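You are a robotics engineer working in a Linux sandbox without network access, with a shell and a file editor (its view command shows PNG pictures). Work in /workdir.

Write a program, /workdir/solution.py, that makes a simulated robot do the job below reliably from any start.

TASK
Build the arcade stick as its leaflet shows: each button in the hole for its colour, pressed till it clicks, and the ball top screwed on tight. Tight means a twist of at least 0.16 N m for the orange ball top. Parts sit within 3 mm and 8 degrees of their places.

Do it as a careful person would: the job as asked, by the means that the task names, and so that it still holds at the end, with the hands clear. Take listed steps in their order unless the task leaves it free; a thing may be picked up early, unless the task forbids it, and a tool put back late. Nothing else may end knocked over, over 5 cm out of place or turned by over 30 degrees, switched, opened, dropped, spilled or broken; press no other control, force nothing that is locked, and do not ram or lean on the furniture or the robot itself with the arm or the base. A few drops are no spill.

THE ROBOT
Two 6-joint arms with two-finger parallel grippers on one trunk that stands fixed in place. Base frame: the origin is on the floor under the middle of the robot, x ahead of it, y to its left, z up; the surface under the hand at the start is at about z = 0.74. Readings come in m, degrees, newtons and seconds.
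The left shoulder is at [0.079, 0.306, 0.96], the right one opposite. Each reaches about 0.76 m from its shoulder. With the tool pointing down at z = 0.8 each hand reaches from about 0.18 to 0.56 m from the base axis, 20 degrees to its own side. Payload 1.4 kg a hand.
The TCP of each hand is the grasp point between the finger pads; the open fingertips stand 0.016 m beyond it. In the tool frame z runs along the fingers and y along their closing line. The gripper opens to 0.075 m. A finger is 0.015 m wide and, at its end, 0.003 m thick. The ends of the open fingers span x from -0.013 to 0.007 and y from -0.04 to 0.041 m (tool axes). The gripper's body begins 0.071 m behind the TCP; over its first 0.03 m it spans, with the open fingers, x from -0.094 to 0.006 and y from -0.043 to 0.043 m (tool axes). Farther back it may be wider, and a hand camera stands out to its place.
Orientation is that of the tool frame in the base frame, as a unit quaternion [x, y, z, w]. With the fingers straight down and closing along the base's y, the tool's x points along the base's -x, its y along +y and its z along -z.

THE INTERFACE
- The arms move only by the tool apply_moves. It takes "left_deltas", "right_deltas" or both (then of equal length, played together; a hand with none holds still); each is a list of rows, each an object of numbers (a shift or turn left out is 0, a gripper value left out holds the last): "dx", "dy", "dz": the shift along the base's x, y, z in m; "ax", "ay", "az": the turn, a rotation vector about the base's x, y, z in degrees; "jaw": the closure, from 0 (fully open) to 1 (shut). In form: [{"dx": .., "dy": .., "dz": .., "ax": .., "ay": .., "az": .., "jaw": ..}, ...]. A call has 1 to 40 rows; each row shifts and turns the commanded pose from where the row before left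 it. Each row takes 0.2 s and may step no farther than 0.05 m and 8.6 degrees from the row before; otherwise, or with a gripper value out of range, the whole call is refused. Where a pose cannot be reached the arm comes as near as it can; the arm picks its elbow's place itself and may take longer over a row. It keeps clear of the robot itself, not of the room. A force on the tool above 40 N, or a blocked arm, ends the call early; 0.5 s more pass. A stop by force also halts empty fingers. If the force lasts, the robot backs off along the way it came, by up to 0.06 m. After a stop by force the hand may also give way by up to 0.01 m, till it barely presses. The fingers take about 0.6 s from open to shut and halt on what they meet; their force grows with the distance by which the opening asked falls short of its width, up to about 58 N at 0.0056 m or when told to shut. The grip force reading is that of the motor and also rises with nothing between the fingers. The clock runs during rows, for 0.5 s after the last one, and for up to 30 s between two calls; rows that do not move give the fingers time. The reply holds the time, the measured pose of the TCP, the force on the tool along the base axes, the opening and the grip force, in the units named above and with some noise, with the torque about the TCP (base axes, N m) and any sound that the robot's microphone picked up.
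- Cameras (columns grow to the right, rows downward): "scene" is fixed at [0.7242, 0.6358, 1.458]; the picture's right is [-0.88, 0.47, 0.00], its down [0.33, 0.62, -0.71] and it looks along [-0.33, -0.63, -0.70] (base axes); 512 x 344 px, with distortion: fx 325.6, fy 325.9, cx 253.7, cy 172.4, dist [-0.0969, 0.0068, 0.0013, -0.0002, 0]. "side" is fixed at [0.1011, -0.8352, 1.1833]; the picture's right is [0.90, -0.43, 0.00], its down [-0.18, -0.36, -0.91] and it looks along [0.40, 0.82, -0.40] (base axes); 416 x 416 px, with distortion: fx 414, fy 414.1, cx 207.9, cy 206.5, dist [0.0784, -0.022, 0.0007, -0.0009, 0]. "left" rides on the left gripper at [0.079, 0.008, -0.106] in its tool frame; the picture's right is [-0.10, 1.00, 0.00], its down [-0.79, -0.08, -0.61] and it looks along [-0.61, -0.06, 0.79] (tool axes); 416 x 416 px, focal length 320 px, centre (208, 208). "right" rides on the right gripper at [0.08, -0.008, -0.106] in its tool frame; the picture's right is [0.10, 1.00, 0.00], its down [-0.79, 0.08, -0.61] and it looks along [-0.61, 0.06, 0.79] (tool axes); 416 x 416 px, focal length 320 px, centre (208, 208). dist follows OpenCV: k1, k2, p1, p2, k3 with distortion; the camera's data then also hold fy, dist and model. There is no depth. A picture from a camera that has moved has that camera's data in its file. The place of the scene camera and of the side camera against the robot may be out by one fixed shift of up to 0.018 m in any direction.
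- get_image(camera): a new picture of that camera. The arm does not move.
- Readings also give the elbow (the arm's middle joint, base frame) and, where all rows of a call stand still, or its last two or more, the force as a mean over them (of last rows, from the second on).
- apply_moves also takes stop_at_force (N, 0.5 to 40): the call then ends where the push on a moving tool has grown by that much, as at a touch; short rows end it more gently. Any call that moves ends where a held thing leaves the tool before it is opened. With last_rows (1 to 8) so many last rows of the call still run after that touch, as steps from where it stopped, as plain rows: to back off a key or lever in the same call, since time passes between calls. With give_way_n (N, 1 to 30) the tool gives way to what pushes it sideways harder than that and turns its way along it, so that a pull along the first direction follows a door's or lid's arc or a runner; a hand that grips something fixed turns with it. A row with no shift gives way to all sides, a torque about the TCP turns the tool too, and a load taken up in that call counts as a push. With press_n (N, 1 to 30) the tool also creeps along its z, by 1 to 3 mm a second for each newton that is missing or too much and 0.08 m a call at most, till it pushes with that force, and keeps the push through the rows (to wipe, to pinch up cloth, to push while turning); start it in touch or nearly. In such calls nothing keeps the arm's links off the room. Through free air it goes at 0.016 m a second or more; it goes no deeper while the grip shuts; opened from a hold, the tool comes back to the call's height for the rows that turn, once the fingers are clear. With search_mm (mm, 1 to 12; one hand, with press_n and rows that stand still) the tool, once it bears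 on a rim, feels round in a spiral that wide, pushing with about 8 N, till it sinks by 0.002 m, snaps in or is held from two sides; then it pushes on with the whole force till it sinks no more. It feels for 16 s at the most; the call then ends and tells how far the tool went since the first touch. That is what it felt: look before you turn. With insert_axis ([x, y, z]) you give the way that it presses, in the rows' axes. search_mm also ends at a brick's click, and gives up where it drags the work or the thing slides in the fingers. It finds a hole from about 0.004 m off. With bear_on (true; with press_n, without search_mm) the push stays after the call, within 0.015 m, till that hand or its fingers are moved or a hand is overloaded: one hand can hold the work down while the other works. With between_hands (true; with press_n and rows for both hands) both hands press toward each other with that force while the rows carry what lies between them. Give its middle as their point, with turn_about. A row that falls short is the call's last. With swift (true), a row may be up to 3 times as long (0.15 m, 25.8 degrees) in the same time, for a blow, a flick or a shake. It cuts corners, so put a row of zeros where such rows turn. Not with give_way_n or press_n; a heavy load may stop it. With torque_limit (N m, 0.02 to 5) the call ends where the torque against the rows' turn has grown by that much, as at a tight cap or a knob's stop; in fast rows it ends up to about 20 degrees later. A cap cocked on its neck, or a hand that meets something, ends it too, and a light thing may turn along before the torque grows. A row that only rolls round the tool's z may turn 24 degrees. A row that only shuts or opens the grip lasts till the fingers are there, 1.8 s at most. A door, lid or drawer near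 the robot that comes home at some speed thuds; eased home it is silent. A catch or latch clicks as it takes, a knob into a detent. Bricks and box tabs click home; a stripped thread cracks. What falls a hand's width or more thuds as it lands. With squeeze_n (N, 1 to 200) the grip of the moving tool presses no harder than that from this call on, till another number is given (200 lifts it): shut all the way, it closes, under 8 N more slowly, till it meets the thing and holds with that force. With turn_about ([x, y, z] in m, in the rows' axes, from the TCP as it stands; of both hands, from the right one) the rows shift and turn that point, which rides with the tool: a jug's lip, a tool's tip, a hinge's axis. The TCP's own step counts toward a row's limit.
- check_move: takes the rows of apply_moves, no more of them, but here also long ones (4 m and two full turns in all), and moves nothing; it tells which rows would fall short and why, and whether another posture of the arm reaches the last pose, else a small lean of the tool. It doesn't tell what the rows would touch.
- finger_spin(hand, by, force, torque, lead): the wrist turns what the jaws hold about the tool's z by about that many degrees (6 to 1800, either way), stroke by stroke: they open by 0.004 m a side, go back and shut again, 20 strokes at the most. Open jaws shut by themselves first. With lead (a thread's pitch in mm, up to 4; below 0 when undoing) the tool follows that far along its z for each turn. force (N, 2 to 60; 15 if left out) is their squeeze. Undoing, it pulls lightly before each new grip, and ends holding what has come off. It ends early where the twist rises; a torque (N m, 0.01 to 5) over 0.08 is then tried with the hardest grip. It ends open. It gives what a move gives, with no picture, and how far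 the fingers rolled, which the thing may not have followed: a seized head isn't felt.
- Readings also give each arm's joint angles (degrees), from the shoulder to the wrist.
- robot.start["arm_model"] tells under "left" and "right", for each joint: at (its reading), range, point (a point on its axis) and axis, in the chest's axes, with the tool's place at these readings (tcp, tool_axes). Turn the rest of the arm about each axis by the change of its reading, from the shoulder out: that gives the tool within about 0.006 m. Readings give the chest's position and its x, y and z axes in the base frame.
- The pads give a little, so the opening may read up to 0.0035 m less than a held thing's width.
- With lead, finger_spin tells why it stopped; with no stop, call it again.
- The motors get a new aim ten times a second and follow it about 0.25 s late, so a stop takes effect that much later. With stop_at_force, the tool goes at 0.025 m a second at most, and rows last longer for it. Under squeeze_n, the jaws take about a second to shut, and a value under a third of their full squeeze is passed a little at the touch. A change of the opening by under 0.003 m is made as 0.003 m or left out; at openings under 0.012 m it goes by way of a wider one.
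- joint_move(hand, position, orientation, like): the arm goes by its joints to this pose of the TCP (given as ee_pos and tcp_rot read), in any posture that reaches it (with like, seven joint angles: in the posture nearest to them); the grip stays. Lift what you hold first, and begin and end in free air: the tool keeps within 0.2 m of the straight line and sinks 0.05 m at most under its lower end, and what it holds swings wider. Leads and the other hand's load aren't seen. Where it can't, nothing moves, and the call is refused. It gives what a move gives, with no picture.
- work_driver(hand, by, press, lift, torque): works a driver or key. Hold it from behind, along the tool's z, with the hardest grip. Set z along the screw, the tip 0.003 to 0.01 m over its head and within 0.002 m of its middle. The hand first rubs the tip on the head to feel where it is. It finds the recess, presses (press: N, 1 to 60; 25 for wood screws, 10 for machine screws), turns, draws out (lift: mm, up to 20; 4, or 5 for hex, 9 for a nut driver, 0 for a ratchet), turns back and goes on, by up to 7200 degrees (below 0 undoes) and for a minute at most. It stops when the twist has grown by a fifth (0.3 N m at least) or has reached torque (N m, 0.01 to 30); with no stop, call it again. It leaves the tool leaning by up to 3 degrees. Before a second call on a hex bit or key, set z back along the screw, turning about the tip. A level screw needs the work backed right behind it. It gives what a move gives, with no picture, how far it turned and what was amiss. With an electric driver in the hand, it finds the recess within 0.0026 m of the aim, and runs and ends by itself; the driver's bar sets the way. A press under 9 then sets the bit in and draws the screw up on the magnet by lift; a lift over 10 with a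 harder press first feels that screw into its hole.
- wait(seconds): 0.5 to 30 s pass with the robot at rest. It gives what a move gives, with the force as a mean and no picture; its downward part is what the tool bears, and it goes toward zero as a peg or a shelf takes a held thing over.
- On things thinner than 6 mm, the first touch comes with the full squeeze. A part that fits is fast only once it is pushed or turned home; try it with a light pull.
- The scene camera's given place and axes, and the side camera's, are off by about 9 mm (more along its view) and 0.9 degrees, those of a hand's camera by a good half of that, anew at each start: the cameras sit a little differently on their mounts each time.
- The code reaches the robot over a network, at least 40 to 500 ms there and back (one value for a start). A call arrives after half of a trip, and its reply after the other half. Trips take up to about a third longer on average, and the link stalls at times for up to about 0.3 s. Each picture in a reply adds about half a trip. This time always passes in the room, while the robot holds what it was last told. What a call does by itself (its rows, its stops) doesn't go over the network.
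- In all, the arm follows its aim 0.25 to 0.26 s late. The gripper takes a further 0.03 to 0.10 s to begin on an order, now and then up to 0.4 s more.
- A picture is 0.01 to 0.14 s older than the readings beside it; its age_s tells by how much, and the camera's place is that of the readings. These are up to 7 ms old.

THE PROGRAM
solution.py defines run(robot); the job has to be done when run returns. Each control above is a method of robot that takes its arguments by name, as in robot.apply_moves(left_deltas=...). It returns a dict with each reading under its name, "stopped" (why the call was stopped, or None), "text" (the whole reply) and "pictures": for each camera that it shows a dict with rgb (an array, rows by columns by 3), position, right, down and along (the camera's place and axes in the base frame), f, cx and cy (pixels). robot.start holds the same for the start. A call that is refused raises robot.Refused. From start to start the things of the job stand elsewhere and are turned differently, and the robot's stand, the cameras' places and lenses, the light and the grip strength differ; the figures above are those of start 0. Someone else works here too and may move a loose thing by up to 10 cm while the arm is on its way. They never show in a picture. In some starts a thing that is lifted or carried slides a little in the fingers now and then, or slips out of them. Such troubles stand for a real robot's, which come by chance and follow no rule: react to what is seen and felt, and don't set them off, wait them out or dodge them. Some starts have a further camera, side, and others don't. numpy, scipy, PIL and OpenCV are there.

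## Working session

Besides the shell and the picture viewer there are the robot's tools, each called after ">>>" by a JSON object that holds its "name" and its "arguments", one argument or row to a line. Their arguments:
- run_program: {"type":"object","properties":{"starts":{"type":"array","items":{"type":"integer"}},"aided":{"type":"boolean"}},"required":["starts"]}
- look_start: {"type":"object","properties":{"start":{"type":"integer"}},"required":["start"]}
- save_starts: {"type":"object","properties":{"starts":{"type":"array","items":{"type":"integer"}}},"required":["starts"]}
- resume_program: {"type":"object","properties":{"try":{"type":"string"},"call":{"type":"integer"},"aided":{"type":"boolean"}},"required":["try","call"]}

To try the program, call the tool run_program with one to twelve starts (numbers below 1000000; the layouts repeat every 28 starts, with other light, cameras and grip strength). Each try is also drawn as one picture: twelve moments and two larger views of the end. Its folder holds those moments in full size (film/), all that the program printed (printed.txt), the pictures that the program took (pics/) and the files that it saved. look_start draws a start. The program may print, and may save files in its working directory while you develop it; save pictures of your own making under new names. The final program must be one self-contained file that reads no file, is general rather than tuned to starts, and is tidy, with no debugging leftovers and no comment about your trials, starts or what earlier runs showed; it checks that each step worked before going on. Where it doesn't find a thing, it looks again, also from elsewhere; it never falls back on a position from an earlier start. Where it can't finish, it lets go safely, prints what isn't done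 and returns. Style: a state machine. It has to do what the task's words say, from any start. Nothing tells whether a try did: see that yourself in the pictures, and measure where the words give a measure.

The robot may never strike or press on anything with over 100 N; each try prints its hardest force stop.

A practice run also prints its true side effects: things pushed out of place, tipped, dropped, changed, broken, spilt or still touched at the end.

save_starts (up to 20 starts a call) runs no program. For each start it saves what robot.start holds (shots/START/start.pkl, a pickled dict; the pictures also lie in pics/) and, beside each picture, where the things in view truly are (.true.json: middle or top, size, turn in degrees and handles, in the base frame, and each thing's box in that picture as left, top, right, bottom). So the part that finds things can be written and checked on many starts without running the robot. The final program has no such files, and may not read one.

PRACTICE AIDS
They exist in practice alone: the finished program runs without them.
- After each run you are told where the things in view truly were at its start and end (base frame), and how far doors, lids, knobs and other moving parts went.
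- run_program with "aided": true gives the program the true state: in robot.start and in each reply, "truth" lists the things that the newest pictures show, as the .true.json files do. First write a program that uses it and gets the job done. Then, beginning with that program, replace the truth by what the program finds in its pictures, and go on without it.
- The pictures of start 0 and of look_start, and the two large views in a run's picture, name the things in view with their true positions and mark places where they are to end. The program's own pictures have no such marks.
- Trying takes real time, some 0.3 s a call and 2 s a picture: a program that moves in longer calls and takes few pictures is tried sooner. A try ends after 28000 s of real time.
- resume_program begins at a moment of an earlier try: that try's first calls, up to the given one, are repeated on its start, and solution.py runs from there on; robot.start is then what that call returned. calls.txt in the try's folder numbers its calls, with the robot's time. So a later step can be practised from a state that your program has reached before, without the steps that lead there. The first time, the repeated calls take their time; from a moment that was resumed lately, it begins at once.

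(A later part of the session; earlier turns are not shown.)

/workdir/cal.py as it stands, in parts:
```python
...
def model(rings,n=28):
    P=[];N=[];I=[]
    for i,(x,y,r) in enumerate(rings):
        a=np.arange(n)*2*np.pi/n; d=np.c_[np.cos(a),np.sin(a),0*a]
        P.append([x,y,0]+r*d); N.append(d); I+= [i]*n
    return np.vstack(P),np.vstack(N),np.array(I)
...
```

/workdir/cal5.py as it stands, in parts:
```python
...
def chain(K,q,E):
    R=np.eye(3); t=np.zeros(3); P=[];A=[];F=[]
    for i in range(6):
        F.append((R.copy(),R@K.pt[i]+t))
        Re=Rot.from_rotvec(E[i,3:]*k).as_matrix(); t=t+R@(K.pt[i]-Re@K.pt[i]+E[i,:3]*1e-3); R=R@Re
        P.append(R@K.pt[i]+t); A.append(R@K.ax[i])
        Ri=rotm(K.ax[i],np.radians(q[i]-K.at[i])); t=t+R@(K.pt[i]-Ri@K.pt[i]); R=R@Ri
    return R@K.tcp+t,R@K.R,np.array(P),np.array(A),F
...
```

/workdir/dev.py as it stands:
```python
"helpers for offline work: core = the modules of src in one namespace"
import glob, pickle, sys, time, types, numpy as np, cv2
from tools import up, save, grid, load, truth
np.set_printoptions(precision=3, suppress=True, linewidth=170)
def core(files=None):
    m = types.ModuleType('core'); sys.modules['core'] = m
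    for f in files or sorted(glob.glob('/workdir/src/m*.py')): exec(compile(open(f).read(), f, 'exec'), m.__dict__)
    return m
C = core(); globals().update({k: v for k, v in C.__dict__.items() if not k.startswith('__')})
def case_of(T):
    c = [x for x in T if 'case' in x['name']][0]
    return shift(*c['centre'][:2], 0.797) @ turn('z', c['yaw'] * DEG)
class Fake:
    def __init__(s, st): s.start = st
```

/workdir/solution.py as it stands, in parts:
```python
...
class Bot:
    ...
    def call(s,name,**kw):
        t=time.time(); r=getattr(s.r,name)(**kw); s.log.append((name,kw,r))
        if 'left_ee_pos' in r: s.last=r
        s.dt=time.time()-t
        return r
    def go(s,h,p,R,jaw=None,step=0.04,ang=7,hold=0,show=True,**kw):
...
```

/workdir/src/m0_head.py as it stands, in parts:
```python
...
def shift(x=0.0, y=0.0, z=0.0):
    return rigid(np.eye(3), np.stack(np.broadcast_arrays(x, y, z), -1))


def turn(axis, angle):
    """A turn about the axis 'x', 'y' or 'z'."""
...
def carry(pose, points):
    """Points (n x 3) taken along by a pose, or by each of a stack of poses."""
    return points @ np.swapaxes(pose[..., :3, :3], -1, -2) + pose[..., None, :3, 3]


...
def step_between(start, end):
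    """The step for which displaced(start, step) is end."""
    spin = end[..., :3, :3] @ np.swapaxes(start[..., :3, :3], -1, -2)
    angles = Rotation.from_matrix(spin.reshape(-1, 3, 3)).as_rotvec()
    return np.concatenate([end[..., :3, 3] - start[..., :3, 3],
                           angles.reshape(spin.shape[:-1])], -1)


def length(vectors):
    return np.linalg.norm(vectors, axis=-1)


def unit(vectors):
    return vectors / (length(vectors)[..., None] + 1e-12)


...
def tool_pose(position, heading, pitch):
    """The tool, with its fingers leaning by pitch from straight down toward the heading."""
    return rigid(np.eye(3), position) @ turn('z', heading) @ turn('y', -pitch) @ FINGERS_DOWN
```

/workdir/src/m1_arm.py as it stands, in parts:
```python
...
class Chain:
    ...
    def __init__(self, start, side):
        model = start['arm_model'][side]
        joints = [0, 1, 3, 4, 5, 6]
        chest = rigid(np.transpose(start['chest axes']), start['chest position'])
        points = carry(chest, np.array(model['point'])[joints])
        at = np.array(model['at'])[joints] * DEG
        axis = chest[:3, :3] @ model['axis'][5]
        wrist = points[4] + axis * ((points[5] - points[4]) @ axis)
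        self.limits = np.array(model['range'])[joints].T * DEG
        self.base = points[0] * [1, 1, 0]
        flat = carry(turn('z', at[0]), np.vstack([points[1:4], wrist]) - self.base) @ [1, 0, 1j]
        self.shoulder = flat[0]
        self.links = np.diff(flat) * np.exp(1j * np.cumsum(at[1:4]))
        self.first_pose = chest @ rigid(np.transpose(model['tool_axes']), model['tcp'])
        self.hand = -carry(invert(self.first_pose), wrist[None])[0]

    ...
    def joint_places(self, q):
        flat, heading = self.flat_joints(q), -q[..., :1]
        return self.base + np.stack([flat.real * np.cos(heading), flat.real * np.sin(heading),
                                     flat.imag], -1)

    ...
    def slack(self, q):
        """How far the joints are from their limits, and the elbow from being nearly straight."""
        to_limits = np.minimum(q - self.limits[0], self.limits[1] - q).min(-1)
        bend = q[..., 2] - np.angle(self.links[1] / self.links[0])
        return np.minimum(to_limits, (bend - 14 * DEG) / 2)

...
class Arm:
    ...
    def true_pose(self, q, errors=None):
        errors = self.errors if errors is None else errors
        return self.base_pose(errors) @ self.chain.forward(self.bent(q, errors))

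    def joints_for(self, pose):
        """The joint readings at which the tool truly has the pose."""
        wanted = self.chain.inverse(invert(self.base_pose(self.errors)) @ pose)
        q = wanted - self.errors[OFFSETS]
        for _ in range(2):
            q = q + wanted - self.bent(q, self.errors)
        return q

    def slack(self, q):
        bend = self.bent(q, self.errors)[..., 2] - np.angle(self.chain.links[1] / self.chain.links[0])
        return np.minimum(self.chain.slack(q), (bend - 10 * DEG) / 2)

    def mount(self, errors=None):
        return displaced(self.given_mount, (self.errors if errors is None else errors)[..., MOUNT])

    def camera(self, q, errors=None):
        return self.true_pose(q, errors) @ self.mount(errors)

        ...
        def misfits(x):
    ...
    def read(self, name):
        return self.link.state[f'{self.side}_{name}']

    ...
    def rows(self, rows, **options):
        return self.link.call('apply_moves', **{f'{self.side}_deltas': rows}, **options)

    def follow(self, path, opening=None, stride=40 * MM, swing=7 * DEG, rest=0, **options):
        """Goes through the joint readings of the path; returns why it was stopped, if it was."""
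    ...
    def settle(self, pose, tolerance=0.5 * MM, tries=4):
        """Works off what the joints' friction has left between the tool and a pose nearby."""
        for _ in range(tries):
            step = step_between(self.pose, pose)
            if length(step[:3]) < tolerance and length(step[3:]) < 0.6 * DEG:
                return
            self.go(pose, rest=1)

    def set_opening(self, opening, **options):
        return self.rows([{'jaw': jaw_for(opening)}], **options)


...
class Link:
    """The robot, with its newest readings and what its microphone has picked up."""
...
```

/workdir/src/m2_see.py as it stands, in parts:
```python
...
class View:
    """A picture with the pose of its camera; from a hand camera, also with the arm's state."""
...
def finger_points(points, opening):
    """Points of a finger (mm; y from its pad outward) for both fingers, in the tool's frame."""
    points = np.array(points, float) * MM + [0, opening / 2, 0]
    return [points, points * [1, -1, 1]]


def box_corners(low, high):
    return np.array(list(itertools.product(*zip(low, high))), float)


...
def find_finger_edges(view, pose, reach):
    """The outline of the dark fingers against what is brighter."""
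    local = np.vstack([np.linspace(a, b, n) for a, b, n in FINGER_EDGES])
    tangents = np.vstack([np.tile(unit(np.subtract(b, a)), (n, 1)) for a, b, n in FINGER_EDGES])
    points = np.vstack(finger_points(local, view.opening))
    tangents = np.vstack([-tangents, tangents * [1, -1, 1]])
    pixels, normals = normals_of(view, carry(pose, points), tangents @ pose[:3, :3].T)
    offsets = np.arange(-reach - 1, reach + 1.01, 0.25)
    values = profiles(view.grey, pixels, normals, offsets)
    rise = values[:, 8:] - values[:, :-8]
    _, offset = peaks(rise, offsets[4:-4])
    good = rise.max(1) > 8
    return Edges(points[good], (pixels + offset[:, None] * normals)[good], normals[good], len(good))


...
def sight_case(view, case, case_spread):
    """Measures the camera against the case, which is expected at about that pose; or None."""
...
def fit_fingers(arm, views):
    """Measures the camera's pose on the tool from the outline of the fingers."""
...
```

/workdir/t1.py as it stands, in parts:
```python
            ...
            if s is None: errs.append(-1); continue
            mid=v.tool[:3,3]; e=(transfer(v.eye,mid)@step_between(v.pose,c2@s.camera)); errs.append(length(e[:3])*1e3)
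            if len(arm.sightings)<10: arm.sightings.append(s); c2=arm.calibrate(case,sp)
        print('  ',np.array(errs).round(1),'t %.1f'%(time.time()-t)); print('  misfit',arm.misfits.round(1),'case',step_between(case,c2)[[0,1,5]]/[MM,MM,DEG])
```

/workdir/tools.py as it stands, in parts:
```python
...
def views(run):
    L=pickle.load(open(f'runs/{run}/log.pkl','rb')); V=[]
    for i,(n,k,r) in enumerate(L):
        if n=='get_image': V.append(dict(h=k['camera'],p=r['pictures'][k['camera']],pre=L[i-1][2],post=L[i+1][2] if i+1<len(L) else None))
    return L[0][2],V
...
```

```bash
cd /workdir && sed -i 's/tangents = np.vstack(\[-tangents, tangents \* \[1, -1, 1\]\])/tangents = np.vstack([tangents, tangents * [-1, 1, -1]])/' src/m2_see.py && python3 t1.py
```

```text
005_start2 left fk [ 0. -0. -0. -0.  0.  0.] [-0.03  0.05 -0.06  0.    0.05  0.09]
  fingers [-0.066  2.054 -0.507  0.375  0.053  0.683] t 0.6
   [7.9 2.2 1.7 0.5 0.9 0.8 0.4 0.9 1.2 0.7 0.7 1.4 0.5 0.3 0.8 0.9 0.5 0.8 0.7 0.5 0.7 0.6 0.7 0.3 1.3 1.  0.3 0.9 1.3 1.3 1.1 1.1 1.1 0.4 1.4 0.3] t 3.5
  misfit [1.4 1.  1.5 1.1 1.3 1.2 1.3 1.1 1.5 1.3 1.4] case [0.741 0.276 0.266]
005_start2 right fk [-0.  0.  0.  0.  0. -0.] [-32.74  12.41 -16.98   4.65   0.53 -32.53]
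  fingers [ 0.361 -0.566 -0.561 -0.135 -0.081 -0.162] t 0.6
   [32.3 38.9  7.5  9.3  1.5  1.5  0.8 17.1  3.6  1.4  1.7  5.2  0.7  3.2 27.5 14.5  0.8  1.7  0.9 22.   2.1  2.9  0.5  1.  23.8 20.4  1.5  2.3 29.2  0.9 25.6  0.6 29.3
  0.9  1.2  1. ] t 3.5
  misfit [77.8  3.2  7.1  9.6  2.1  1.7  1.3 33.2  6.1  2.9  2.7] case [ 2.729 -1.357  0.091]
005_start12 left fk [ 0.  0.  0. -0.  0.  0.] [-0.03 -0.02  0.04 -0.   -0.03 -0.05]
  fingers [-0.122  2.496 -0.473  0.482 -0.031  0.923] t 0.5
   [23.4  3.6  2.1  1.5  3.2  2.   1.8  1.3  2.3  2.5  0.8  0.4  0.4  2.   1.   0.8  1.8  0.5  2.6  1.4  1.1  0.6  1.2  1.4  0.9  1.1  0.5  2.4  3.8  0.4  0.6  1.   0.7
  0.5  1.7  2. ] t 3.3
  misfit [1.7 7.8 2.3 9.9 2.6 2.3 2.3 1.9 3.8 3.3 1.7] case [-0.878 -1.991 -0.357]
005_start12 right fk [-0.  0.  0. -0.  0.  0.] [-54.63  35.49 -60.75  25.36   0.15 -54.85]
  fingers [ 0.098 -0.823 -0.587 -0.191  0.027 -0.274] t 0.5
   [29.6 19.   3.1 -1.   2.8 -1.  -1.  56.6  5.1 -1.   2.6 25.9  1.7  1.6 -1.  17.  33.7 34.3 42.7  5.9  3.5 -1.   1.3 24.3 -1.  -1.  -1.   1.1  1.6  1.7 34.4  2.2  3.
 33.6  2.7  2.6] t 3.4
  misfit [ 30.2   3.5   6.6   1.7 129.1   4.7   3.6  57.8   1.2   2.    4.2] case [ 0.608 -1.733 -1.015]
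005_start18 left fk [ 0.  0.  0. -0.  0. -0.] [-0.01 -0.01  0.08  0.01  0.03 -0.01]
  fingers [-0.111 -0.18  -0.307 -0.05   0.074 -0.045] t 0.5
   [5.5 0.6 1.3 1.2 0.4 1.  0.3 0.6 0.7 1.4 0.7 0.5 0.8 0.6 0.4 1.5 0.9 0.9 1.4 1.5 0.8 0.7 1.2 0.2 1.1 1.6 0.4 1.1 1.2 0.4 1.3 0.5 1.8 1.1 0.6 0.2] t 3.3
  misfit [1.2 1.6 1.1 1.8 1.  1.  1.5 1.1 1.3 1.9 1.1] case [-1.314 -0.49   0.097]
005_start18 right fk [100.099  97.856 103.842  -0.      0.     -0.   ] [-88.65  53.03 -34.8  -18.24  -0.37 -88.44]
  fingers [ 0.007 -1.112 -0.322 -0.268 -0.031 -0.33 ] t 0.5
   [-1.  -1.  -1.  -1.  53.5 -1.  -1.  -1.  -1.  -1.  -1.  -1.  -1.  -1.  -1.  -1.  -1.  42.1 -1.  -1.  -1.  -1.  23.1 -1.  -1.  39.5 -1.  -1.  -1.  -1.  -1.  -1.  -1.
 -1.  -1.  -1. ] t 2.9
  misfit [  5.8  15.3 199.7  12.7   1.6] case [11.954 30.66   3.839]
005_start35 left fk [ 0.  0. -0.  0. -0. -0.] [-0.01 -0.06  0.08 -0.01 -0.02 -0.01]
  fingers [ 0.128  2.295 -0.782  0.399  0.042  0.805] t 0.5
   [ 6.7  1.7  1.1  1.3  0.8  0.5  1.1  1.   0.8  1.2  0.9  0.7  1.   9.7  1.3  1.1  0.7  0.6  0.2  1.4  1.4  0.7  1.4  0.8  0.3  0.7  1.2  1.1  1.   1.4 10.9  1.5  1.5
  1.2  1.5  0.6] t 3.5
  misfit [1.2 1.7 1.5 1.6 0.9 0.6 1.4 0.8 1.1 1.4 1.7] case [0.425 0.902 0.104]
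005_start35 right fk [-0.  0.  0.  0.  0.  0.] [-10.57   1.15  -1.49   0.28   0.35 -10.57]
  fingers [ 0.177 -2.69  -0.831 -0.504 -0.053 -0.876] t 0.5
   [11.8  1.3  0.4  5.   2.6  1.7  1.3  1.3  1.   1.9  0.2  0.9  0.7  1.1 24.   0.5  0.5  1.   2.3  1.2  0.9  0.6  1.4  0.5  1.7  0.3  0.9  2.   1.   0.4  0.5  1.2  2.2
  1.4  0.6  1.6] t 3.6
  misfit [1.4 2.  1.2 6.3 1.6 2.6 2.1 2.  1.4 2.7 3.6] case [ 1.197 -0.096 -0.019]
```

```bash
cd /workdir && python3 - <<'EOF'
import re
s=open('src/m1_arm.py').read()
s=s.replace("""        at = np.array(model['at'])[joints] * DEG
""","""        sense = np.array([-np.sign(model['axis'][0][2]), 1, 1, 1, 1, 1])
        at = np.array(model['at'])[joints] * sense * DEG
""").replace("self.limits = np.array(model['range'])[joints].T * DEG","self.limits = np.sort(np.array(model['range'])[joints].T * sense * DEG, axis=0)")
open('src/m1_arm.py','w').write(s)
s=open('t1.py').read()
s=s.replace("errs.append(length(e[:3])*1e3)","errs.append(length(e[:3])*1e3); mh.append(np.sqrt(d@np.linalg.solve(s.noise,d)) if (d:=step_between(v.pose,c2@s.camera)) is not None else 0)").replace("errs=[]","errs=[]; mh=[]").replace("print('  misfit'","print('  mh',np.round(mh[10:]).astype(int)); print('  misfit'")
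open('t1.py','w').write(s)
EOF
python3 t1.py
```

```text
005_start2 left fk [ 0. -0. -0. -0.  0.  0.] [-0.03  0.05 -0.06  0.    0.05  0.09]
  fingers [-0.066  2.054 -0.507  0.375  0.053  0.683] t 0.6
   [7.9 2.2 1.7 0.5 0.9 0.8 0.4 0.9 1.2 0.7 0.7 1.4 0.5 0.3 0.8 0.9 0.5 0.8 0.7 0.5 0.7 0.6 0.7 0.3 1.3 1.  0.3 0.9 1.3 1.3 1.1 1.1 1.1 0.4 1.4 0.3] t 3.4
  mh [2 2 1 1 1 1 1 1 1 1 2 1 1 1 2 2 2 1 2 2 1 2 1 1 2 2]
  misfit [1.4 1.  1.5 1.1 1.3 1.2 1.3 1.1 1.5 1.3 1.4] case [0.741 0.276 0.266]
005_start2 right fk [-0.  0.  0.  0.  0. -0.] [-32.74  -0.     0.08  -0.01   0.53 -32.53]
  fingers [ 0.361 -0.566 -0.561 -0.135 -0.081 -0.162] t 0.6
   [12.6  2.6  0.6  2.3  1.   1.3  0.8  1.2  1.8  0.4  1.9  1.9  0.3  1.7  0.7  0.3  0.7  1.4  0.7  1.8  1.1  0.8  0.2  0.7  1.1  0.6  1.4  0.8  0.8  0.5 14.5  1.1  0.7
  0.7  0.9  0.5] t 3.5
  mh [ 3  4  1  3  2  2  2  2  2  3  2  3  1  2  2  2  3  4  2  2 46  2  1  2  1  1]
  misfit [1.7 1.1 1.5 2.  1.6 1.4 1.4 2.  3.5 1.3 1.8] case [ 0.744 -0.287  0.168]
005_start12 left fk [ 0.  0.  0. -0.  0.  0.] [-0.03 -0.02  0.04 -0.   -0.03 -0.05]
  fingers [-0.122  2.496 -0.473  0.482 -0.031  0.923] t 0.5
   [23.4  3.6  2.1  1.5  3.2  2.   1.8  1.3  2.3  2.5  0.8  0.4  0.4  2.   1.   0.8  1.8  0.5  2.6  1.4  1.1  0.6  1.2  1.4  0.9  1.1  0.5  2.4  3.8  0.4  0.6  1.   0.7
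  0.5  1.7  2. ] t 3.4
  mh [3 1 2 3 2 5 2 1 5 2 3 1 2 2 3 2 3 4 8 2 3 4 2 1 4 5]
  misfit [1.7 7.8 2.3 9.9 2.6 2.3 2.3 1.9 3.8 3.3 1.7] case [-0.878 -1.991 -0.357]
005_start12 right fk [-0. -0.  0. -0.  0.  0.] [-54.63   0.11  -0.06   0.05   0.15 -54.85]
  fingers [ 0.098 -0.823 -0.587 -0.191  0.027 -0.274] t 0.5
   [12.6  2.2  1.   1.6  0.7  0.8  1.9  0.3  1.6  0.4  0.8  0.4  1.   0.4  0.7  0.7  0.3  0.8  0.6  0.6  0.2  0.4  0.2  0.9  0.6  1.8  1.3  0.4  1.2  0.8  0.5  0.9  0.9
  1.4  1.   0.8] t 3.2
  mh [1 1 2 1 1 1 1 1 1 1 1 1 1 1 2 2 2 1 2 2 1 2 1 2 2 2]
  misfit [1.6 1.5 1.  2.  0.6 1.2 1.7 0.7 1.7 0.9 1. ] case [ 0.28   0.675 -0.673]
005_start18 left fk [ 0.  0.  0. -0.  0. -0.] [-0.01 -0.01  0.08  0.01  0.03 -0.01]
  fingers [-0.111 -0.18  -0.307 -0.05   0.074 -0.045] t 0.5
   [5.5 0.6 1.3 1.2 0.4 1.  0.3 0.6 0.7 1.4 0.7 0.5 0.8 0.6 0.4 1.5 0.9 0.9 1.4 1.5 0.8 0.7 1.2 0.2 1.1 1.6 0.4 1.1 1.2 0.4 1.3 0.5 1.8 1.1 0.6 0.2] t 3.2
  mh [2 2 2 2 1 5 2 2 3 2 2 1 2 2 3 2 1 3 2 1 2 2 2 2 2 1]
  misfit [1.2 1.6 1.1 1.8 1.  1.  1.5 1.1 1.3 1.9 1.1] case [-1.314 -0.49   0.097]
005_start18 right fk [-0. -0.  0. -0.  0. -0.] [-88.65  -0.02   0.08  -0.08  -0.37 -88.44]
  fingers [ 0.007 -1.112 -0.322 -0.268 -0.031 -0.33 ] t 0.5
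   [17.8 -1.   2.1  3.7  6.8  2.   0.8  0.7  0.2  1.5  0.7  0.6  0.9  0.9  1.3 -1.   0.7  3.   0.7  1.4  1.2  1.7  1.6  1.5  0.7  1.3  1.2  0.6  1.7  0.7  0.6  2.3  1.3
  0.5  1.4  1.2] t 3.3
  mh [2 1 2 2 2 5 2 2 4 3 4 2 3 4 4 3 3 2 1 4 3 2 4 2]
  misfit [ 0.8  3.5  1.4 15.9  2.   1.2  1.3  1.1  1.5  0.9  2.3] case [ 1.98  -0.722  0.214]
005_start35 left fk [ 0.  0. -0.  0. -0. -0.] [-0.01 -0.06  0.08 -0.01 -0.02 -0.01]
  fingers [ 0.128  2.295 -0.782  0.399  0.042  0.805] t 0.5
   [ 6.7  1.7  1.1  1.3  0.8  0.5  1.1  1.   0.8  1.2  0.9  0.7  1.   9.7  1.3  1.1  0.7  0.6  0.2  1.4  1.4  0.7  1.4  0.8  0.3  0.7  1.2  1.1  1.   1.4 10.9  1.5  1.5
  1.2  1.5  0.6] t 3.6
  mh [ 1  1  2 29  2  2  1  1  2  3  2  2  2  1  1  1  2  1  1  2 33  2  2  2  2  1]
  misfit [1.2 1.7 1.5 1.6 0.9 0.6 1.4 0.8 1.1 1.4 1.7] case [0.425 0.902 0.104]
005_start35 right fk [-0.  0. -0.  0.  0.  0.] [-10.57  -0.13   0.12  -0.06   0.35 -10.57]
  fingers [ 0.177 -2.69  -0.831 -0.504 -0.053 -0.876] t 0.5
   [11.8  1.3  0.4  5.   2.5  1.7  1.3  1.3  1.   1.9  0.1  0.9  0.7  1.1 23.6  0.5  0.5  1.   2.3  1.2  0.9  0.6  1.4  0.5  1.7  0.3  0.9  2.   1.   0.4  0.5  1.2  2.2
  1.4  0.6  1.6] t 3.6
  mh [ 1  3  1  2 69  1  1  2  4  2  2  1  3  1  3  1  1  4  2  1  1  2  4  3  1  3]
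  misfit [1.4 2.  1.2 6.4 1.7 2.6 2.1 2.  1.4 2.7 3.5] case [ 1.184 -0.102 -0.02 ]
```

```bash
cd /workdir
cat > src/m3_plan.py <<'EOF'
# ---------------------------------------------------------------------------------------------
# Keeping clear of things

@dataclass
class Solid:
    """A box (three half sizes) or a drum along z (radius, half height) round its pose's origin."""
    pose: np.ndarray
    half: tuple

    @property
    def bound(self):
        return float(length(np.array(self.half)))

    def distance(self, points):
        local = abs((points - self.pose[:3, 3]) @ self.pose[:3, :3])
        if len(self.half) == 2:
            local = np.stack([np.hypot(local[..., 0], local[..., 1]), local[..., 2]], -1)
        beyond = local - self.half
        return length(np.maximum(beyond, 0)) + np.minimum(beyond.max(-1), 0)

    def corners(self):
        if len(self.half) == 3:
            return carry(self.pose, box_corners(np.negative(self.half), self.half))
        return carry(self.pose, np.vstack([circle(self.half[0], z * self.half[1], 16) for z in (-1, 1)]))


def circle(radius, height, count):
    angle = np.linspace(0, 2 * np.pi, count, endpoint=False)
    return np.c_[radius * np.cos(angle), radius * np.sin(angle), np.full(count, height)]


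def drum(pose, radius, low, high):
    return Solid(pose @ shift(z=(low + high) / 2), (radius, (high - low) / 2))


def block(pose, low, high):
    low, high = np.array(low), np.array(high)
    return Solid(pose @ shift(*(low + high) / 2), tuple((high - low) / 2))


def finger_surface():
    """Points on a finger (mm), each with the room that it needs."""
    points = []
    for z in (16, 10, 3, -5, -14, -24, -36, -50, -64):
        far = np.interp(z, (-70, -20, 10, 16), (-64, -30.3, -11, -7))
        thick = np.interp(z, (-50, -28, -16, 8, 16), (23, 14.5, 8.6, 3.8, 3))
        room = np.interp(z, (-50, 3), (5, 0))
        for t in np.linspace(0, 1, int((6.5 - far) / (7 + room * 2)) + 2):
            x = 6.5 + t * (far - 6.5)
            points.append((x, thick + t * (min(thick, 6) - thick), z, room))
            if t in (0, 1):
                points.append((x, 0, z, room))
    return np.array(points)


FINGER_SURFACE = finger_surface()
BODY_BALLS = np.array([(x, y, -94, 33) for x in (-72, -44, -16) for y in (-28, 28)]
                      + [(-44, 0, -135, 55), (15, 0, -128, 24), (50, 0, -122, 24)]) * MM


def hand_balls(arm, opening):
    """Balls (x, y, z, radius) in the tool's frame that cover the hand and its camera."""
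    fingers = [np.c_[points, FINGER_SURFACE[:, 3] * MM]
               for points in finger_points(FINGER_SURFACE[:, :3], opening)]
    return np.vstack(fingers + [BODY_BALLS, np.r_[arm.mount()[:3, 3], 32 * MM]])


def link_balls(arm, q):
    """Balls along the forearm and the wrist, for a stack of joint readings."""
    elbow, forearm, wrist = np.moveaxis(arm.chain.joint_places(q), -2, 0)
    places = np.stack([elbow + t * (forearm - elbow) for t in np.linspace(0, 1, 5)] + [wrist], -2)
    return places, np.full(6, 55 * MM)


def clearance(arm, q, balls, solids, limit=20 * MM):
    """For each of a stack of joint readings, the least room between arm and things, up to limit."""
    links, link_radii = link_balls(arm, q)
    points = np.concatenate([carry(arm.true_pose(q), balls[:, :3]), links], 1)
    radii = np.r_[balls[:, 3], link_radii]
    room = np.minimum((points[..., 2] - radii).min(1) - TABLE, limit)
    low, high = (points - radii[:, None]).min(1), (points + radii[:, None]).max(1)
    for solid in solids:
        corners = solid.corners()
        near = ((low < corners.max(0) + limit) & (high > corners.min(0) - limit)).all(1) & (room > -5 * MM)
        if near.any():
            room[near] = np.minimum(room[near], (solid.distance(points[near]) - radii).min(1))
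    return room


def between(arm, first, last, spacing):
    """Joint readings from first (left out) to last, no farther apart than spacing at the hand."""
    travel = abs(last - first) @ [0.6, 0.6, 0.4, 0.25, 0.2, 0.12]
    return np.linspace(first, last, int(travel / spacing) + 2)[1:]


def find_path(arm, start, goal, balls, solids):
    """Joint readings that lead clear of all things from start to goal; or None."""
    ends = clearance(arm, np.array([start, goal]), balls, solids)
    needed = min(10 * MM, ends.min() - 1.5 * MM)

    def free(first, last):
        steps = between(arm, first, last, 12 * MM)
        way = np.minimum(np.arange(1, len(steps) + 1), np.arange(len(steps))[::-1]) * 2 * MM
        return (clearance(arm, steps, balls, solids) >= np.minimum(needed + way, 10 * MM)).all()

    def ways_out(q):
        pose = arm.true_pose(q)
        inward = unit((arm.chain.base - pose[:3, 3]) * [1, 1, 0])
        steps = [(up * UP + back * inward) * MM
                 for up, back in ((40, 0), (40, 40), (80, 20), (80, 80), (0, 60), (130, 130))]
        options = arm.joints_for(np.array([shift(*step) @ pose for step in steps]))
        return [q] + [option for option in options[arm.slack(options) > DEG] if free(q, option)]

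    if free(start, goal):
        corners = [start, goal]
    else:
        pairs = sorted(itertools.product(enumerate(ways_out(start)), enumerate(ways_out(goal))),
                       key=lambda pair: pair[0][0] + pair[1][0])
        routes = [[a, b] for (_, a), (_, b) in pairs]
        for (_, a), (_, b) in pairs:
            heading = -(a[0] + b[0]) / 2
            high = arm.chain.base + [0.3 * np.cos(heading), 0.3 * np.sin(heading), 1.0]
            routes.append([a, arm.joints_for(tool_pose(high, heading, 10 * DEG)), b])
        route = next((r for r in routes if all(map(free, r, r[1:]))), None)
        if route is None:
            return None
        corners = [start] + route + [goal]
    return np.vstack([between(arm, a, b, 45 * MM) for a, b in zip(corners, corners[1:])
                      if a is not b])


EOF
cat > lab.py <<'EOF'
import pickle, time
np.set_printoptions(precision=2, suppress=True, linewidth=170)
class Logged:
    def __init__(s, robot): s.r = robot; s.start = robot.start; s.Refused = robot.Refused; s.log = [('start', None, robot.start)]
    def __getattr__(s, n):
        def f(**k):
            r = getattr(s.r, n)(**k); s.log.append((n, k, r)); return r
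        return f
    def dump(s): pickle.dump(s.log, open('log.pkl', 'wb'))
class Lab:
    def __init__(s, robot):
        s.robot = Logged(robot); s.link = Link(s.robot); s.arms = {h: Arm(s.link, h) for h in SIDES}; s.T = {}; s.upd()
        c = s.T['grey arcade stick case'][0]; s.case = shift(*c['centre'][:2], 0.797) @ turn('z', c['yaw'] * DEG); s.case0 = s.case; s.views = []
    def upd(s):
        d = {}
        for t in s.link.state['truth']: d.setdefault(t['name'], []).append(t)
        s.T.update(d)
    def tr(s, name, near=None):
        s.upd(); L = [t for k, v in s.T.items() if name in k for t in v]
        return L[0] if near is None else min(L, key=lambda t: length(np.array(t['centre'][:2]) - near[:2]))
    def solids(s, skip=None):
        s.upd(); S = [block(s.case, (-.15, -.1, -.057), (.15, .1, 0)), drum(s.case @ shift(*STICK), 0.005, 0, 0.041), block(np.eye(4), (0.70, -0.5, 0.74), (0.9, 0.08, 0.80)), block(np.eye(4), (0.74, -0.5, 0.74), (0.9, 0.08, 1.0)), block(np.eye(4), (-0.2, -0.5, 0.7), (0.16, 0.5, 0.80))]
        for k, v in s.T.items():
            for t in v:
                if 'case' in k or (skip is not None and length(np.array(t['centre'][:2]) - skip[:2]) < 0.012): continue
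                P = shift(*t['centre']) @ turn('z', t['yaw'] * DEG); h = np.array(t['size']) / 2
                S.append(Solid(P, (h[0], h[2]) if abs(h[0] - h[1]) < 0.002 else tuple(h)))
        return S
    def travel(s, arm, pose, opening=None):
        p = find_path(arm, arm.q, arm.joints_for(pose), hand_balls(arm, max(arm.opening, opening or 0)), s.solids())
        assert p is not None, 'no path'
        r = arm.follow(p, opening=opening)
        if r: print('travel stopped', r)
    def look(s, arm):
        v = View(s.link.call('get_image', camera=arm.side)['pictures'][arm.side], arm); s.upd()
        s.views.append(dict(i=len(s.robot.log) - 1, side=arm.side, pose=v.pose, tool=v.tool, opening=v.opening, case=s.case)); return v
    def pic(s, c): s.link.call('get_image', camera=c); s.upd()
    def park(s, arm):
        a = 50 * DEG * (1 if arm.side == 'left' else -1)
        s.travel(arm, tool_pose(arm.chain.base + [0.26 * np.cos(a), 0.26 * np.sin(a), 1.0], a, 0))
    def calibrate(s, arm, n=8):
        rng = np.random.default_rng(0); N = 1500; mid = carry(s.case, np.array([[0.0, 0.015, 0]]))[0]
        az = np.arctan2(*(mid - arm.chain.base)[1::-1])
        P = tool_pose(np.zeros(3), az + rng.uniform(-80, 80, N) * DEG, rng.uniform(-25, 35, N) * DEG) @ turn('x', rng.uniform(-15, 15, N) * DEG)
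        cam = P @ arm.mount(); aim = unit(cam[:, :3, 2] - 0.3 * cam[:, :3, 1])
        P[:, :3, 3] = mid + rng.normal(size=(N, 3)) * [.04, .04, 0] - aim * rng.uniform(0.2, 0.3, (N, 1)) - cam[:, :3, 3]
        q = arm.joints_for(P); q = q[arm.slack(q) > 4 * DEG]; q = q[clearance(arm, q, hand_balls(arm, 0.075), s.solids(), 0.04) > 0.035]
        ch = [q[length(q - q.mean(0)).argmin()]]
        while len(ch) < n: ch.append(q[np.min([length((q - c) * [3, 2, 2, 1, 1.5, 0.7]) for c in ch], 0).argmax()])
        V = []; sp = np.r_[1e-5, 1e-5, 1e-6, 1e-6, 1e-6, 1 * DEG]
        for c in ch:
            s.travel(arm, arm.true_pose(c), 0.075); v = s.look(arm); V.append(v); g = sight_case(v, s.case, sp)
            if g: arm.sightings.append(g); s.case = arm.calibrate(s.case0, sp)
        arm.finger_fit = fit_fingers(arm, V); s.case = arm.calibrate(s.case0, sp); s.case0 = s.case
        print('cal', arm.side, arm.misfits.round(1), (arm.errors[OFFSETS] / DEG).round(1))
    def best(s, arm, p, pitch, opening, skip=None, az=None):
        a0 = np.arctan2(*(np.array(p) - arm.chain.base)[1::-1]); hs = a0 + np.arange(-90, 91, 10) * DEG
        q = np.array([arm.joints_for(tool_pose(np.array(p) + [0, 0, z], hs, pitch)) for z in (0, 0.02, 0.05)])
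        sl = arm.slack(q).min(0); cl = np.min([clearance(arm, a, hand_balls(arm, opening), s.solids(skip)) for a in q], 0)
        k = (np.minimum(sl / DEG, 4) * 3 + np.minimum(cl / MM, 5) - abs(hs - a0) * 0.5).argmax()
        return hs[k], sl[k] / DEG, cl[k] / MM
    def show(s, arm, tag='', rel=None):
        st = s.link.state; p = arm.pose[:3, 3]; txt = st['text'].split('chest axes')[-1].split('\n', 1)[1:] 
        print(len(s.robot.log) - 1, tag, 't%.0f' % st['clock'], 'p', ((p - (rel if rel is not None else 0)) * 1e3).round(1), 'F', arm.read('wrist_force'), 'w', round(arm.opening * 1e3, 1), arm.read('grip_force'), '|', ' '.join(txt)[:260])
    def dump(s): s.robot.dump(); pickle.dump(s.views, open('views.pkl', 'wb'))
def run(robot):
    L = Lab(robot)
    try: experiment(L)
    finally: L.dump()
EOF
cat > e1.py <<'EOF'
def experiment(L):
    L.park(L.arms['left']); arm = L.arms['right']; L.calibrate(arm); L.pic('scene')
    names = [('red', 0), ('green', 2), ('blue', 3), ('red', 6)]
    used = []
    for n, (col, k) in enumerate(names):
        L.pic('scene')
        t = min([t for t in L.T[col + ' arcade button'] if t['centre'][2] < 0.77], key=lambda t: length(np.array(t['centre']) - arm.chain.base))
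        p = np.r_[t['centre'][:2], 0.74]; hole = carry(L.case, np.r_[BIG_HOLES[k], 0][None])[0]
        for pitch in np.arange(0, 50, 5) * DEG:
            d = 0.023 * UP + 0.008 * np.cos(pitch) * UP
            a = L.best(arm, p + d, pitch, 0.048, p); b = L.best(arm, hole + d, pitch, 0.034)
            if min(a[1], b[1]) > 3: break
        print(col, 'pitch', pitch / DEG, a, b)
        G = lambda c, h, z=0: tool_pose(c + (0.023 + z) * UP, h, pitch) @ shift(-0.002, 0, -0.008)
        L.travel(arm, G(p, a[0], 0.05), 0.048); arm.settle(G(p, a[0], 0.05)); L.look(arm); L.show(arm, 'hover', p)
        arm.go(G(p, a[0]), stride=0.015); L.show(arm, 'down', G(p, a[0])[:3, 3]); arm.settle(G(p, a[0])); L.show(arm, 'settled', G(p, a[0])[:3, 3]); L.look(arm)
        arm.set_opening(0, squeeze_n=[15, 30, 15, 200][n]); L.show(arm, 'shut', G(p, a[0])[:3, 3]); L.look(arm)
        arm.go(G(p, a[0], 0.05), stride=0.02); L.look(arm); L.travel(arm, G(hole, b[0], 0.04)); L.look(arm)
        arm.go(G(hole, b[0], 0.005), stride=0.015); L.show(arm, 'over', G(hole, b[0])[:3, 3]); arm.settle(G(hole, b[0], 0.005), 0.3 * MM); L.show(arm, 'over', G(hole, b[0])[:3, 3]); L.look(arm)
        t = L.tr(col, hole); print('   truth', (np.array(t['centre']) - hole) * 1e3, t['tilt'])
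        arm.go(G(hole, b[0], -0.025), stride=0.003, stop_at_force=6); L.show(arm, 'in', G(hole, b[0])[:3, 3]); L.look(arm)
        t = L.tr(col, hole); print('   truth', (np.array(t['centre']) - hole) * 1e3, t['tilt'])
        if t['centre'][2] - hole[2] > 0.012:
            arm.rows([{'dx': 0}] * 3, press_n=8, search_mm=4, insert_axis=[0, 0, -1]); L.show(arm, 'search', G(hole, b[0])[:3, 3]); L.look(arm)
            t = L.tr(col, hole); print('   truth', (np.array(t['centre']) - hole) * 1e3, t['tilt'])
        arm.set_opening(0.040); L.show(arm, 'open', G(hole, b[0])[:3, 3]); arm.go(G(hole, b[0], 0.03), stride=0.02); L.look(arm)
        t = L.tr(col, hole); print('   truth', (np.array(t['centre']) - hole) * 1e3, t['tilt'])
        top = np.r_[hole[:2], t['centre'][2] + 0.0165]; Q = lambda z: tool_pose(top + (z + 0.006 * np.sin(pitch)) * UP, b[0], pitch) @ shift(0, 0, -0.016)
        arm.go(Q(0.02), opening=0, rest=3); arm.go(Q(0.004)); arm.settle(Q(0.004))
        for f in (5, 8, 8, 8):
            arm.go(shift(z=-0.02) @ arm.pose, stride=0.003, stop_at_force=f) if f == 5 else arm.rows([{'dz': -0.002}] * 2)
            L.show(arm, 'press', Q(0)[:3, 3]); t = L.tr(col, hole); print('   truth', (np.array(t['centre']) - hole) * 1e3, t['tilt'])
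        arm.go(Q(0.05), opening=0.05); L.look(arm); t = L.tr(col, hole); print('   truth', (np.array(t['centre']) - hole) * 1e3, t['tilt'], t['foot_top_z'])
EOF
cat src/m0*.py src/m1*.py src/m2*.py src/m3*.py lab.py e1.py > solution.py && python3 -c "import solution"
```

```text
(no output)
```

>>> {"name": "run_program", "arguments": {
  "starts": [0],
  "aided": true
}}

```text
start 0: the program crashed; ended at 78 s after 36 calls; force stops 0; side effects: stick button0 is still touched; picture: runs/008_start0/film.png
truly, at the start (base frame, m): grey arcade stick case middle [0.509, -0.104, 0.789], turned -93.0 degrees; black shaft cover middle [0.661, 0.073, 0.755], turned -107.0 degrees; white dust washer middle [0.583, 0.175, 0.755], turned -90.0 degrees; wooden palm rest middle [0.439, 0.281, 0.748], turned -1.0 degrees; red arcade button middle [0.356, -0.301, 0.756], turned 46.0 degrees; yellow arcade button middle [0.593, 0.372, 0.756], turned -7.0 degrees; green arcade button middle [0.417, -0.379, 0.756], turned -136.0 degrees; blue arcade button middle [0.417, -0.476, 0.756], turned 83.0 degrees; green arcade button middle [0.295, 0.099, 0.756], turned -25.0 degrees; blue arcade button middle [0.604, -0.377, 0.756], turned -157.0 degrees; red arcade button middle [0.512, -0.377, 0.756], turned -20.0 degrees; yellow arcade button middle [0.398, 0.125, 0.756], turned -175.0 degrees; small white arcade button middle [0.344, -0.201, 0.756], turned 179.0 degrees; small purple arcade button middle [0.748, 0.136, 0.756], turned -99.0 degrees; orange ball top middle [0.664, 0.144, 0.756], turned -2.0 degrees; black pickup middle [0.43, -0.54, 0.757], turned -90.0 degrees
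truly, at the end (base frame, m): grey arcade stick case middle [0.509, -0.104, 0.789], turned -93.0 degrees; black shaft cover middle [0.661, 0.073, 0.755], turned -107.0 degrees; white dust washer middle [0.583, 0.175, 0.755], turned -90.0 degrees; wooden palm rest middle [0.439, 0.281, 0.748], turned -1.0 degrees; red arcade button middle [0.357, -0.301, 0.805], turned 45.0 degrees; yellow arcade button middle [0.593, 0.372, 0.756], turned -7.0 degrees; green arcade button middle [0.417, -0.379, 0.756], turned -136.0 degrees; blue arcade button middle [0.417, -0.476, 0.756], turned 83.0 degrees; green arcade button middle [0.295, 0.099, 0.756], turned -25.0 degrees; blue arcade button middle [0.604, -0.377, 0.756], turned -157.0 degrees; red arcade button middle [0.512, -0.377, 0.756], turned -20.0 degrees; yellow arcade button middle [0.398, 0.125, 0.756], turned -175.0 degrees; small white arcade button middle [0.344, -0.201, 0.756], turned 179.0 degrees; small purple arcade button middle [0.748, 0.136, 0.756], turned -99.0 degrees; orange ball top middle [0.664, 0.144, 0.756], turned -2.0 degrees; black pickup middle [0.43, -0.54, 0.757], turned -90.0 degrees
cal right [1.3 1.9 1.8 3.  1.5 2.2 3.5 3.1 4.5] [ 0.  -0.3 -0.4 -0.2  0.  -1.7]
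red pitch 14.999999999999998 (np.float64(-0.003377224579922849), np.float64(42.50502828003785), np.float64(13.59022665306564)) (np.float64(0.4009893385583815), np.float64(6.8373857152476925), np.float64(13.590154286151224))
26 hover t69 p [ 0.2  0.2 81.9] F [-0.2, -0.8, 0.2] w 48.1 0.1 | 
27 down t70 p [-0.   0.8  1.9] F [-0.5, 0.2, 1.0] w 48.1 0.1 | 
31 settled t74 p [-0.1 -0.4 -0.4] F [-1.3, 0.0, 1.2] w 48.1 0.1 | 
33 shut t76 p [-0.6 -0.3  0.2] F [-0.1, -0.1, 0.4] w 32.0 9.3 | 
Traceback (most recent call last):
  File "solution.py", line 882, in run
    try: experiment(L)
         ~~~~~~~~~~^^^
  File "solution.py", line 901, in experiment
    arm.go(G(p, a[0], 0.05), stride=0.02); L.look(arm); L.travel(arm, G(hole, b[0], 0.04)); L.look(arm)
                                                        ~~~~~~~~^^^^^^^^^^^^^^^^^^^^^^^^^^
  File "solution.py", line 845, in travel
    assert p is not None, 'no path'
           ^^^^^^^^^^^^^
AssertionError: no path
```

```bash
cd /workdir && python3 - <<'EOF'
s=open('lab.py').read()
s=s.replace("if 'case' in k or (skip","if 'case' in k or any(length(a.pose[:3,3]-t['centre'])<0.025 and a.opening<0.045 for a in s.arms.values()) or (skip")
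s=s.replace("return hs[k], sl[k] / DEG, cl[k] / MM","return np.array([hs[k], sl[k] / DEG, cl[k] / MM])")
open('lab.py','w').write(s)
EOF
cat > lb.sh <<'EOF'
cd /workdir; cat src/m0*.py src/m1*.py src/m2*.py src/m3*.py lab.py $1 > solution.py && python3 -c "import solution"
EOF
sh lb.sh e1.py
```

```text
(no output)
```

>>> {"name": "run_program", "arguments": {
  "starts": [0],
  "aided": true
}}

```text
start 0: the program ran to its end; ended at 245 s after 178 calls; force stops 0; side effects: none; picture: runs/009_start0/film.png
truly, at the start (base frame, m): grey arcade stick case middle [0.509, -0.104, 0.789], turned -93.0 degrees; black shaft cover middle [0.661, 0.073, 0.755], turned -107.0 degrees; white dust washer middle [0.583, 0.175, 0.755], turned -90.0 degrees; wooden palm rest middle [0.439, 0.281, 0.748], turned -1.0 degrees; red arcade button middle [0.356, -0.301, 0.756], turned 46.0 degrees; yellow arcade button middle [0.593, 0.372, 0.756], turned -7.0 degrees; green arcade button middle [0.417, -0.379, 0.756], turned -136.0 degrees; blue arcade button middle [0.417, -0.476, 0.756], turned 83.0 degrees; green arcade button middle [0.295, 0.099, 0.756], turned -25.0 degrees; blue arcade button middle [0.604, -0.377, 0.756], turned -157.0 degrees; red arcade button middle [0.512, -0.377, 0.756], turned -20.0 degrees; yellow arcade button middle [0.398, 0.125, 0.756], turned -175.0 degrees; small white arcade button middle [0.344, -0.201, 0.756], turned 179.0 degrees; small purple arcade button middle [0.748, 0.136, 0.756], turned -99.0 degrees; orange ball top middle [0.664, 0.144, 0.756], turned -2.0 degrees; black pickup middle [0.43, -0.54, 0.757], turned -90.0 degrees
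truly, at the end (base frame, m): grey arcade stick case middle [0.509, -0.104, 0.789], turned -93.0 degrees; black shaft cover middle [0.661, 0.073, 0.755], turned -107.0 degrees; white dust washer middle [0.583, 0.175, 0.755], turned -90.0 degrees; wooden palm rest middle [0.439, 0.281, 0.748], turned -1.0 degrees; red arcade button middle [0.528, -0.101, 0.805], turned 73.0 degrees; yellow arcade button middle [0.593, 0.372, 0.756], turned -7.0 degrees; green arcade button middle [0.538, -0.183, 0.792], turned 158.0 degrees; blue arcade button middle [0.528, -0.224, 0.792], turned 58.0 degrees; green arcade button middle [0.295, 0.099, 0.756], turned -25.0 degrees; blue arcade button middle [0.604, -0.377, 0.756], turned -157.0 degrees; red arcade button middle [0.497, -0.181, 0.792], turned 5.0 degrees; yellow arcade button middle [0.398, 0.125, 0.756], turned -175.0 degrees; small white arcade button middle [0.344, -0.201, 0.756], turned 179.0 degrees; small purple arcade button middle [0.748, 0.136, 0.756], turned -99.0 degrees; orange ball top middle [0.664, 0.144, 0.756], turned -2.0 degrees; arcade stick leaflet middle [0.779, -0.175, 0.873], turned -93.0 degrees
 ] F [0.3, 0.1, 0.0] w 47.0 0.2 | 
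113 shut t179 p [ 0.6 -0.6  0. ] F [-0.2, 0.0, 0.5] w 31.9 13.7 | 
119 over t187 p [ 0.3 -0.2  5.9] F [-1.2, 0.4, 0.0] w 31.9 13.8 | 
120 over t188 p [ 0.  -0.   5.1] F [-0.6, 0.6, 0.1] w 31.9 13.4 | 
   truth [ 0.23 -1.8  22.  ] 0
122 in t191 p [ -0.2   0.5 -14.8] F [-0.3, -0.5, 4.0] w 31.9 13.8 | 
   truth [-0.77 -0.8   3.  ] 0
124 open t192 p [ -0.8   0.9 -13.8] F [0.1, 1.0, -1.2] w 40.0 0.1 | 
   truth [-0.77 -0.8  -5.  ] 0
131 press t200 p [ 0.2 -0.1  3.5] F [0.4, -0.9, -0.5] w 0.0 31.9 | stopped in row 6 (right hand): the force on the tool changed by as much as was asked; the commanded pose now lies on the row's line, as far along as the tool got
   truth [-0.77 -0.8  -5.  ] 0
132 press t201 p [2.  0.3 1.7] F [1.2, 0.7, 2.5] w 0.0 32.0 | 
   truth [-0.77 -0.8  -5.  ] 0
133 press t202 p [1.9 1.1 1.3] F [-2.6, -0.6, 2.4] w 0.0 31.9 | 
   truth [-0.77 -0.8  -5.  ] 0
134 press t204 p [2.2 0.5 1.3] F [0.9, -0.9, 6.1] w 0.0 31.6 | 
   truth [ 0.23 -0.8  -5.  ] 0
   truth [-0.77 -0.8  -5.  ] 0 [0.775, 0.808]
red pitch 0.0 [-0.17  9.35 15.  ] [ 0.27  4.93 14.65]
143 hover t211 p [ 1.8 -0.9 81.3] F [-0.1, 0.4, -0.1] w 47.2 0.1 | 
144 down t212 p [ 1.3 -0.6  2.2] F [0.0, 0.9, -0.3] w 47.2 0.1 | 
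148 settled t216 p [-1.2  0.7 -2. ] F [0.3, -0.1, -0.7] w 47.2 0.0 | 
150 shut t218 p [-0.3  1.1  0.2] F [0.4, 0.0, -0.3] w 31.5 57.5 | 
156 over t224 p [-1.7 -1.2  7.2] F [-2.9, -1.6, 0.2] w 31.5 58.5 | 
160 over t228 p [0.4 0.2 4.8] F [0.1, -0.8, 0.1] w 31.5 57.7 | 
   truth [ 3.03 -0.53 24.  ] 0
162 in t230 p [ -2.3  -0.3 -12.5] F [0.8, -0.5, -0.3] w 31.5 57.9 | stopped in row 10 (right hand): the force on the tool changed by as much as was asked; the commanded pose now lies on the row's line, as far along as the tool got
   truth [ 0.03 -0.53  7.  ] 0
164 open t232 p [ -1.1   0.1 -12.8] F [-0.4, -0.7, -0.6] w 39.4 0.1 | 
   truth [ 0.03 -0.53 -5.  ] 0
173 press t240 p [1.6 0.2 2.5] F [0.9, 1.1, -0.8] w 0.0 44.5 | stopped in row 3 (right hand): the force on the tool changed by as much as was asked; the commanded pose now lies on the row's line, as far along as the tool got
   truth [ 0.03 -0.53 -5.  ] 0
174 press t241 p [ 1.4 -0.1  1.4] F [0.3, 0.0, 2.9] w 0.0 44.9 | 
   truth [ 0.03 -0.53 -5.  ] 0
175 press t242 p [1.3 0.2 1. ] F [0.2, 0.3, 5.2] w 0.0 44.8 | 
   truth [ 0.03 -0.53 -5.  ] 0
176 press t243 p [ 1.3 -0.   1. ] F [0.0, 0.0, 5.0] w 0.0 44.2 | 
   truth [ 0.03 -0.53 -5.  ] 0
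   truth [ 0.03 -0.53 -5.  ] 0 [0.775, 0.808]
```

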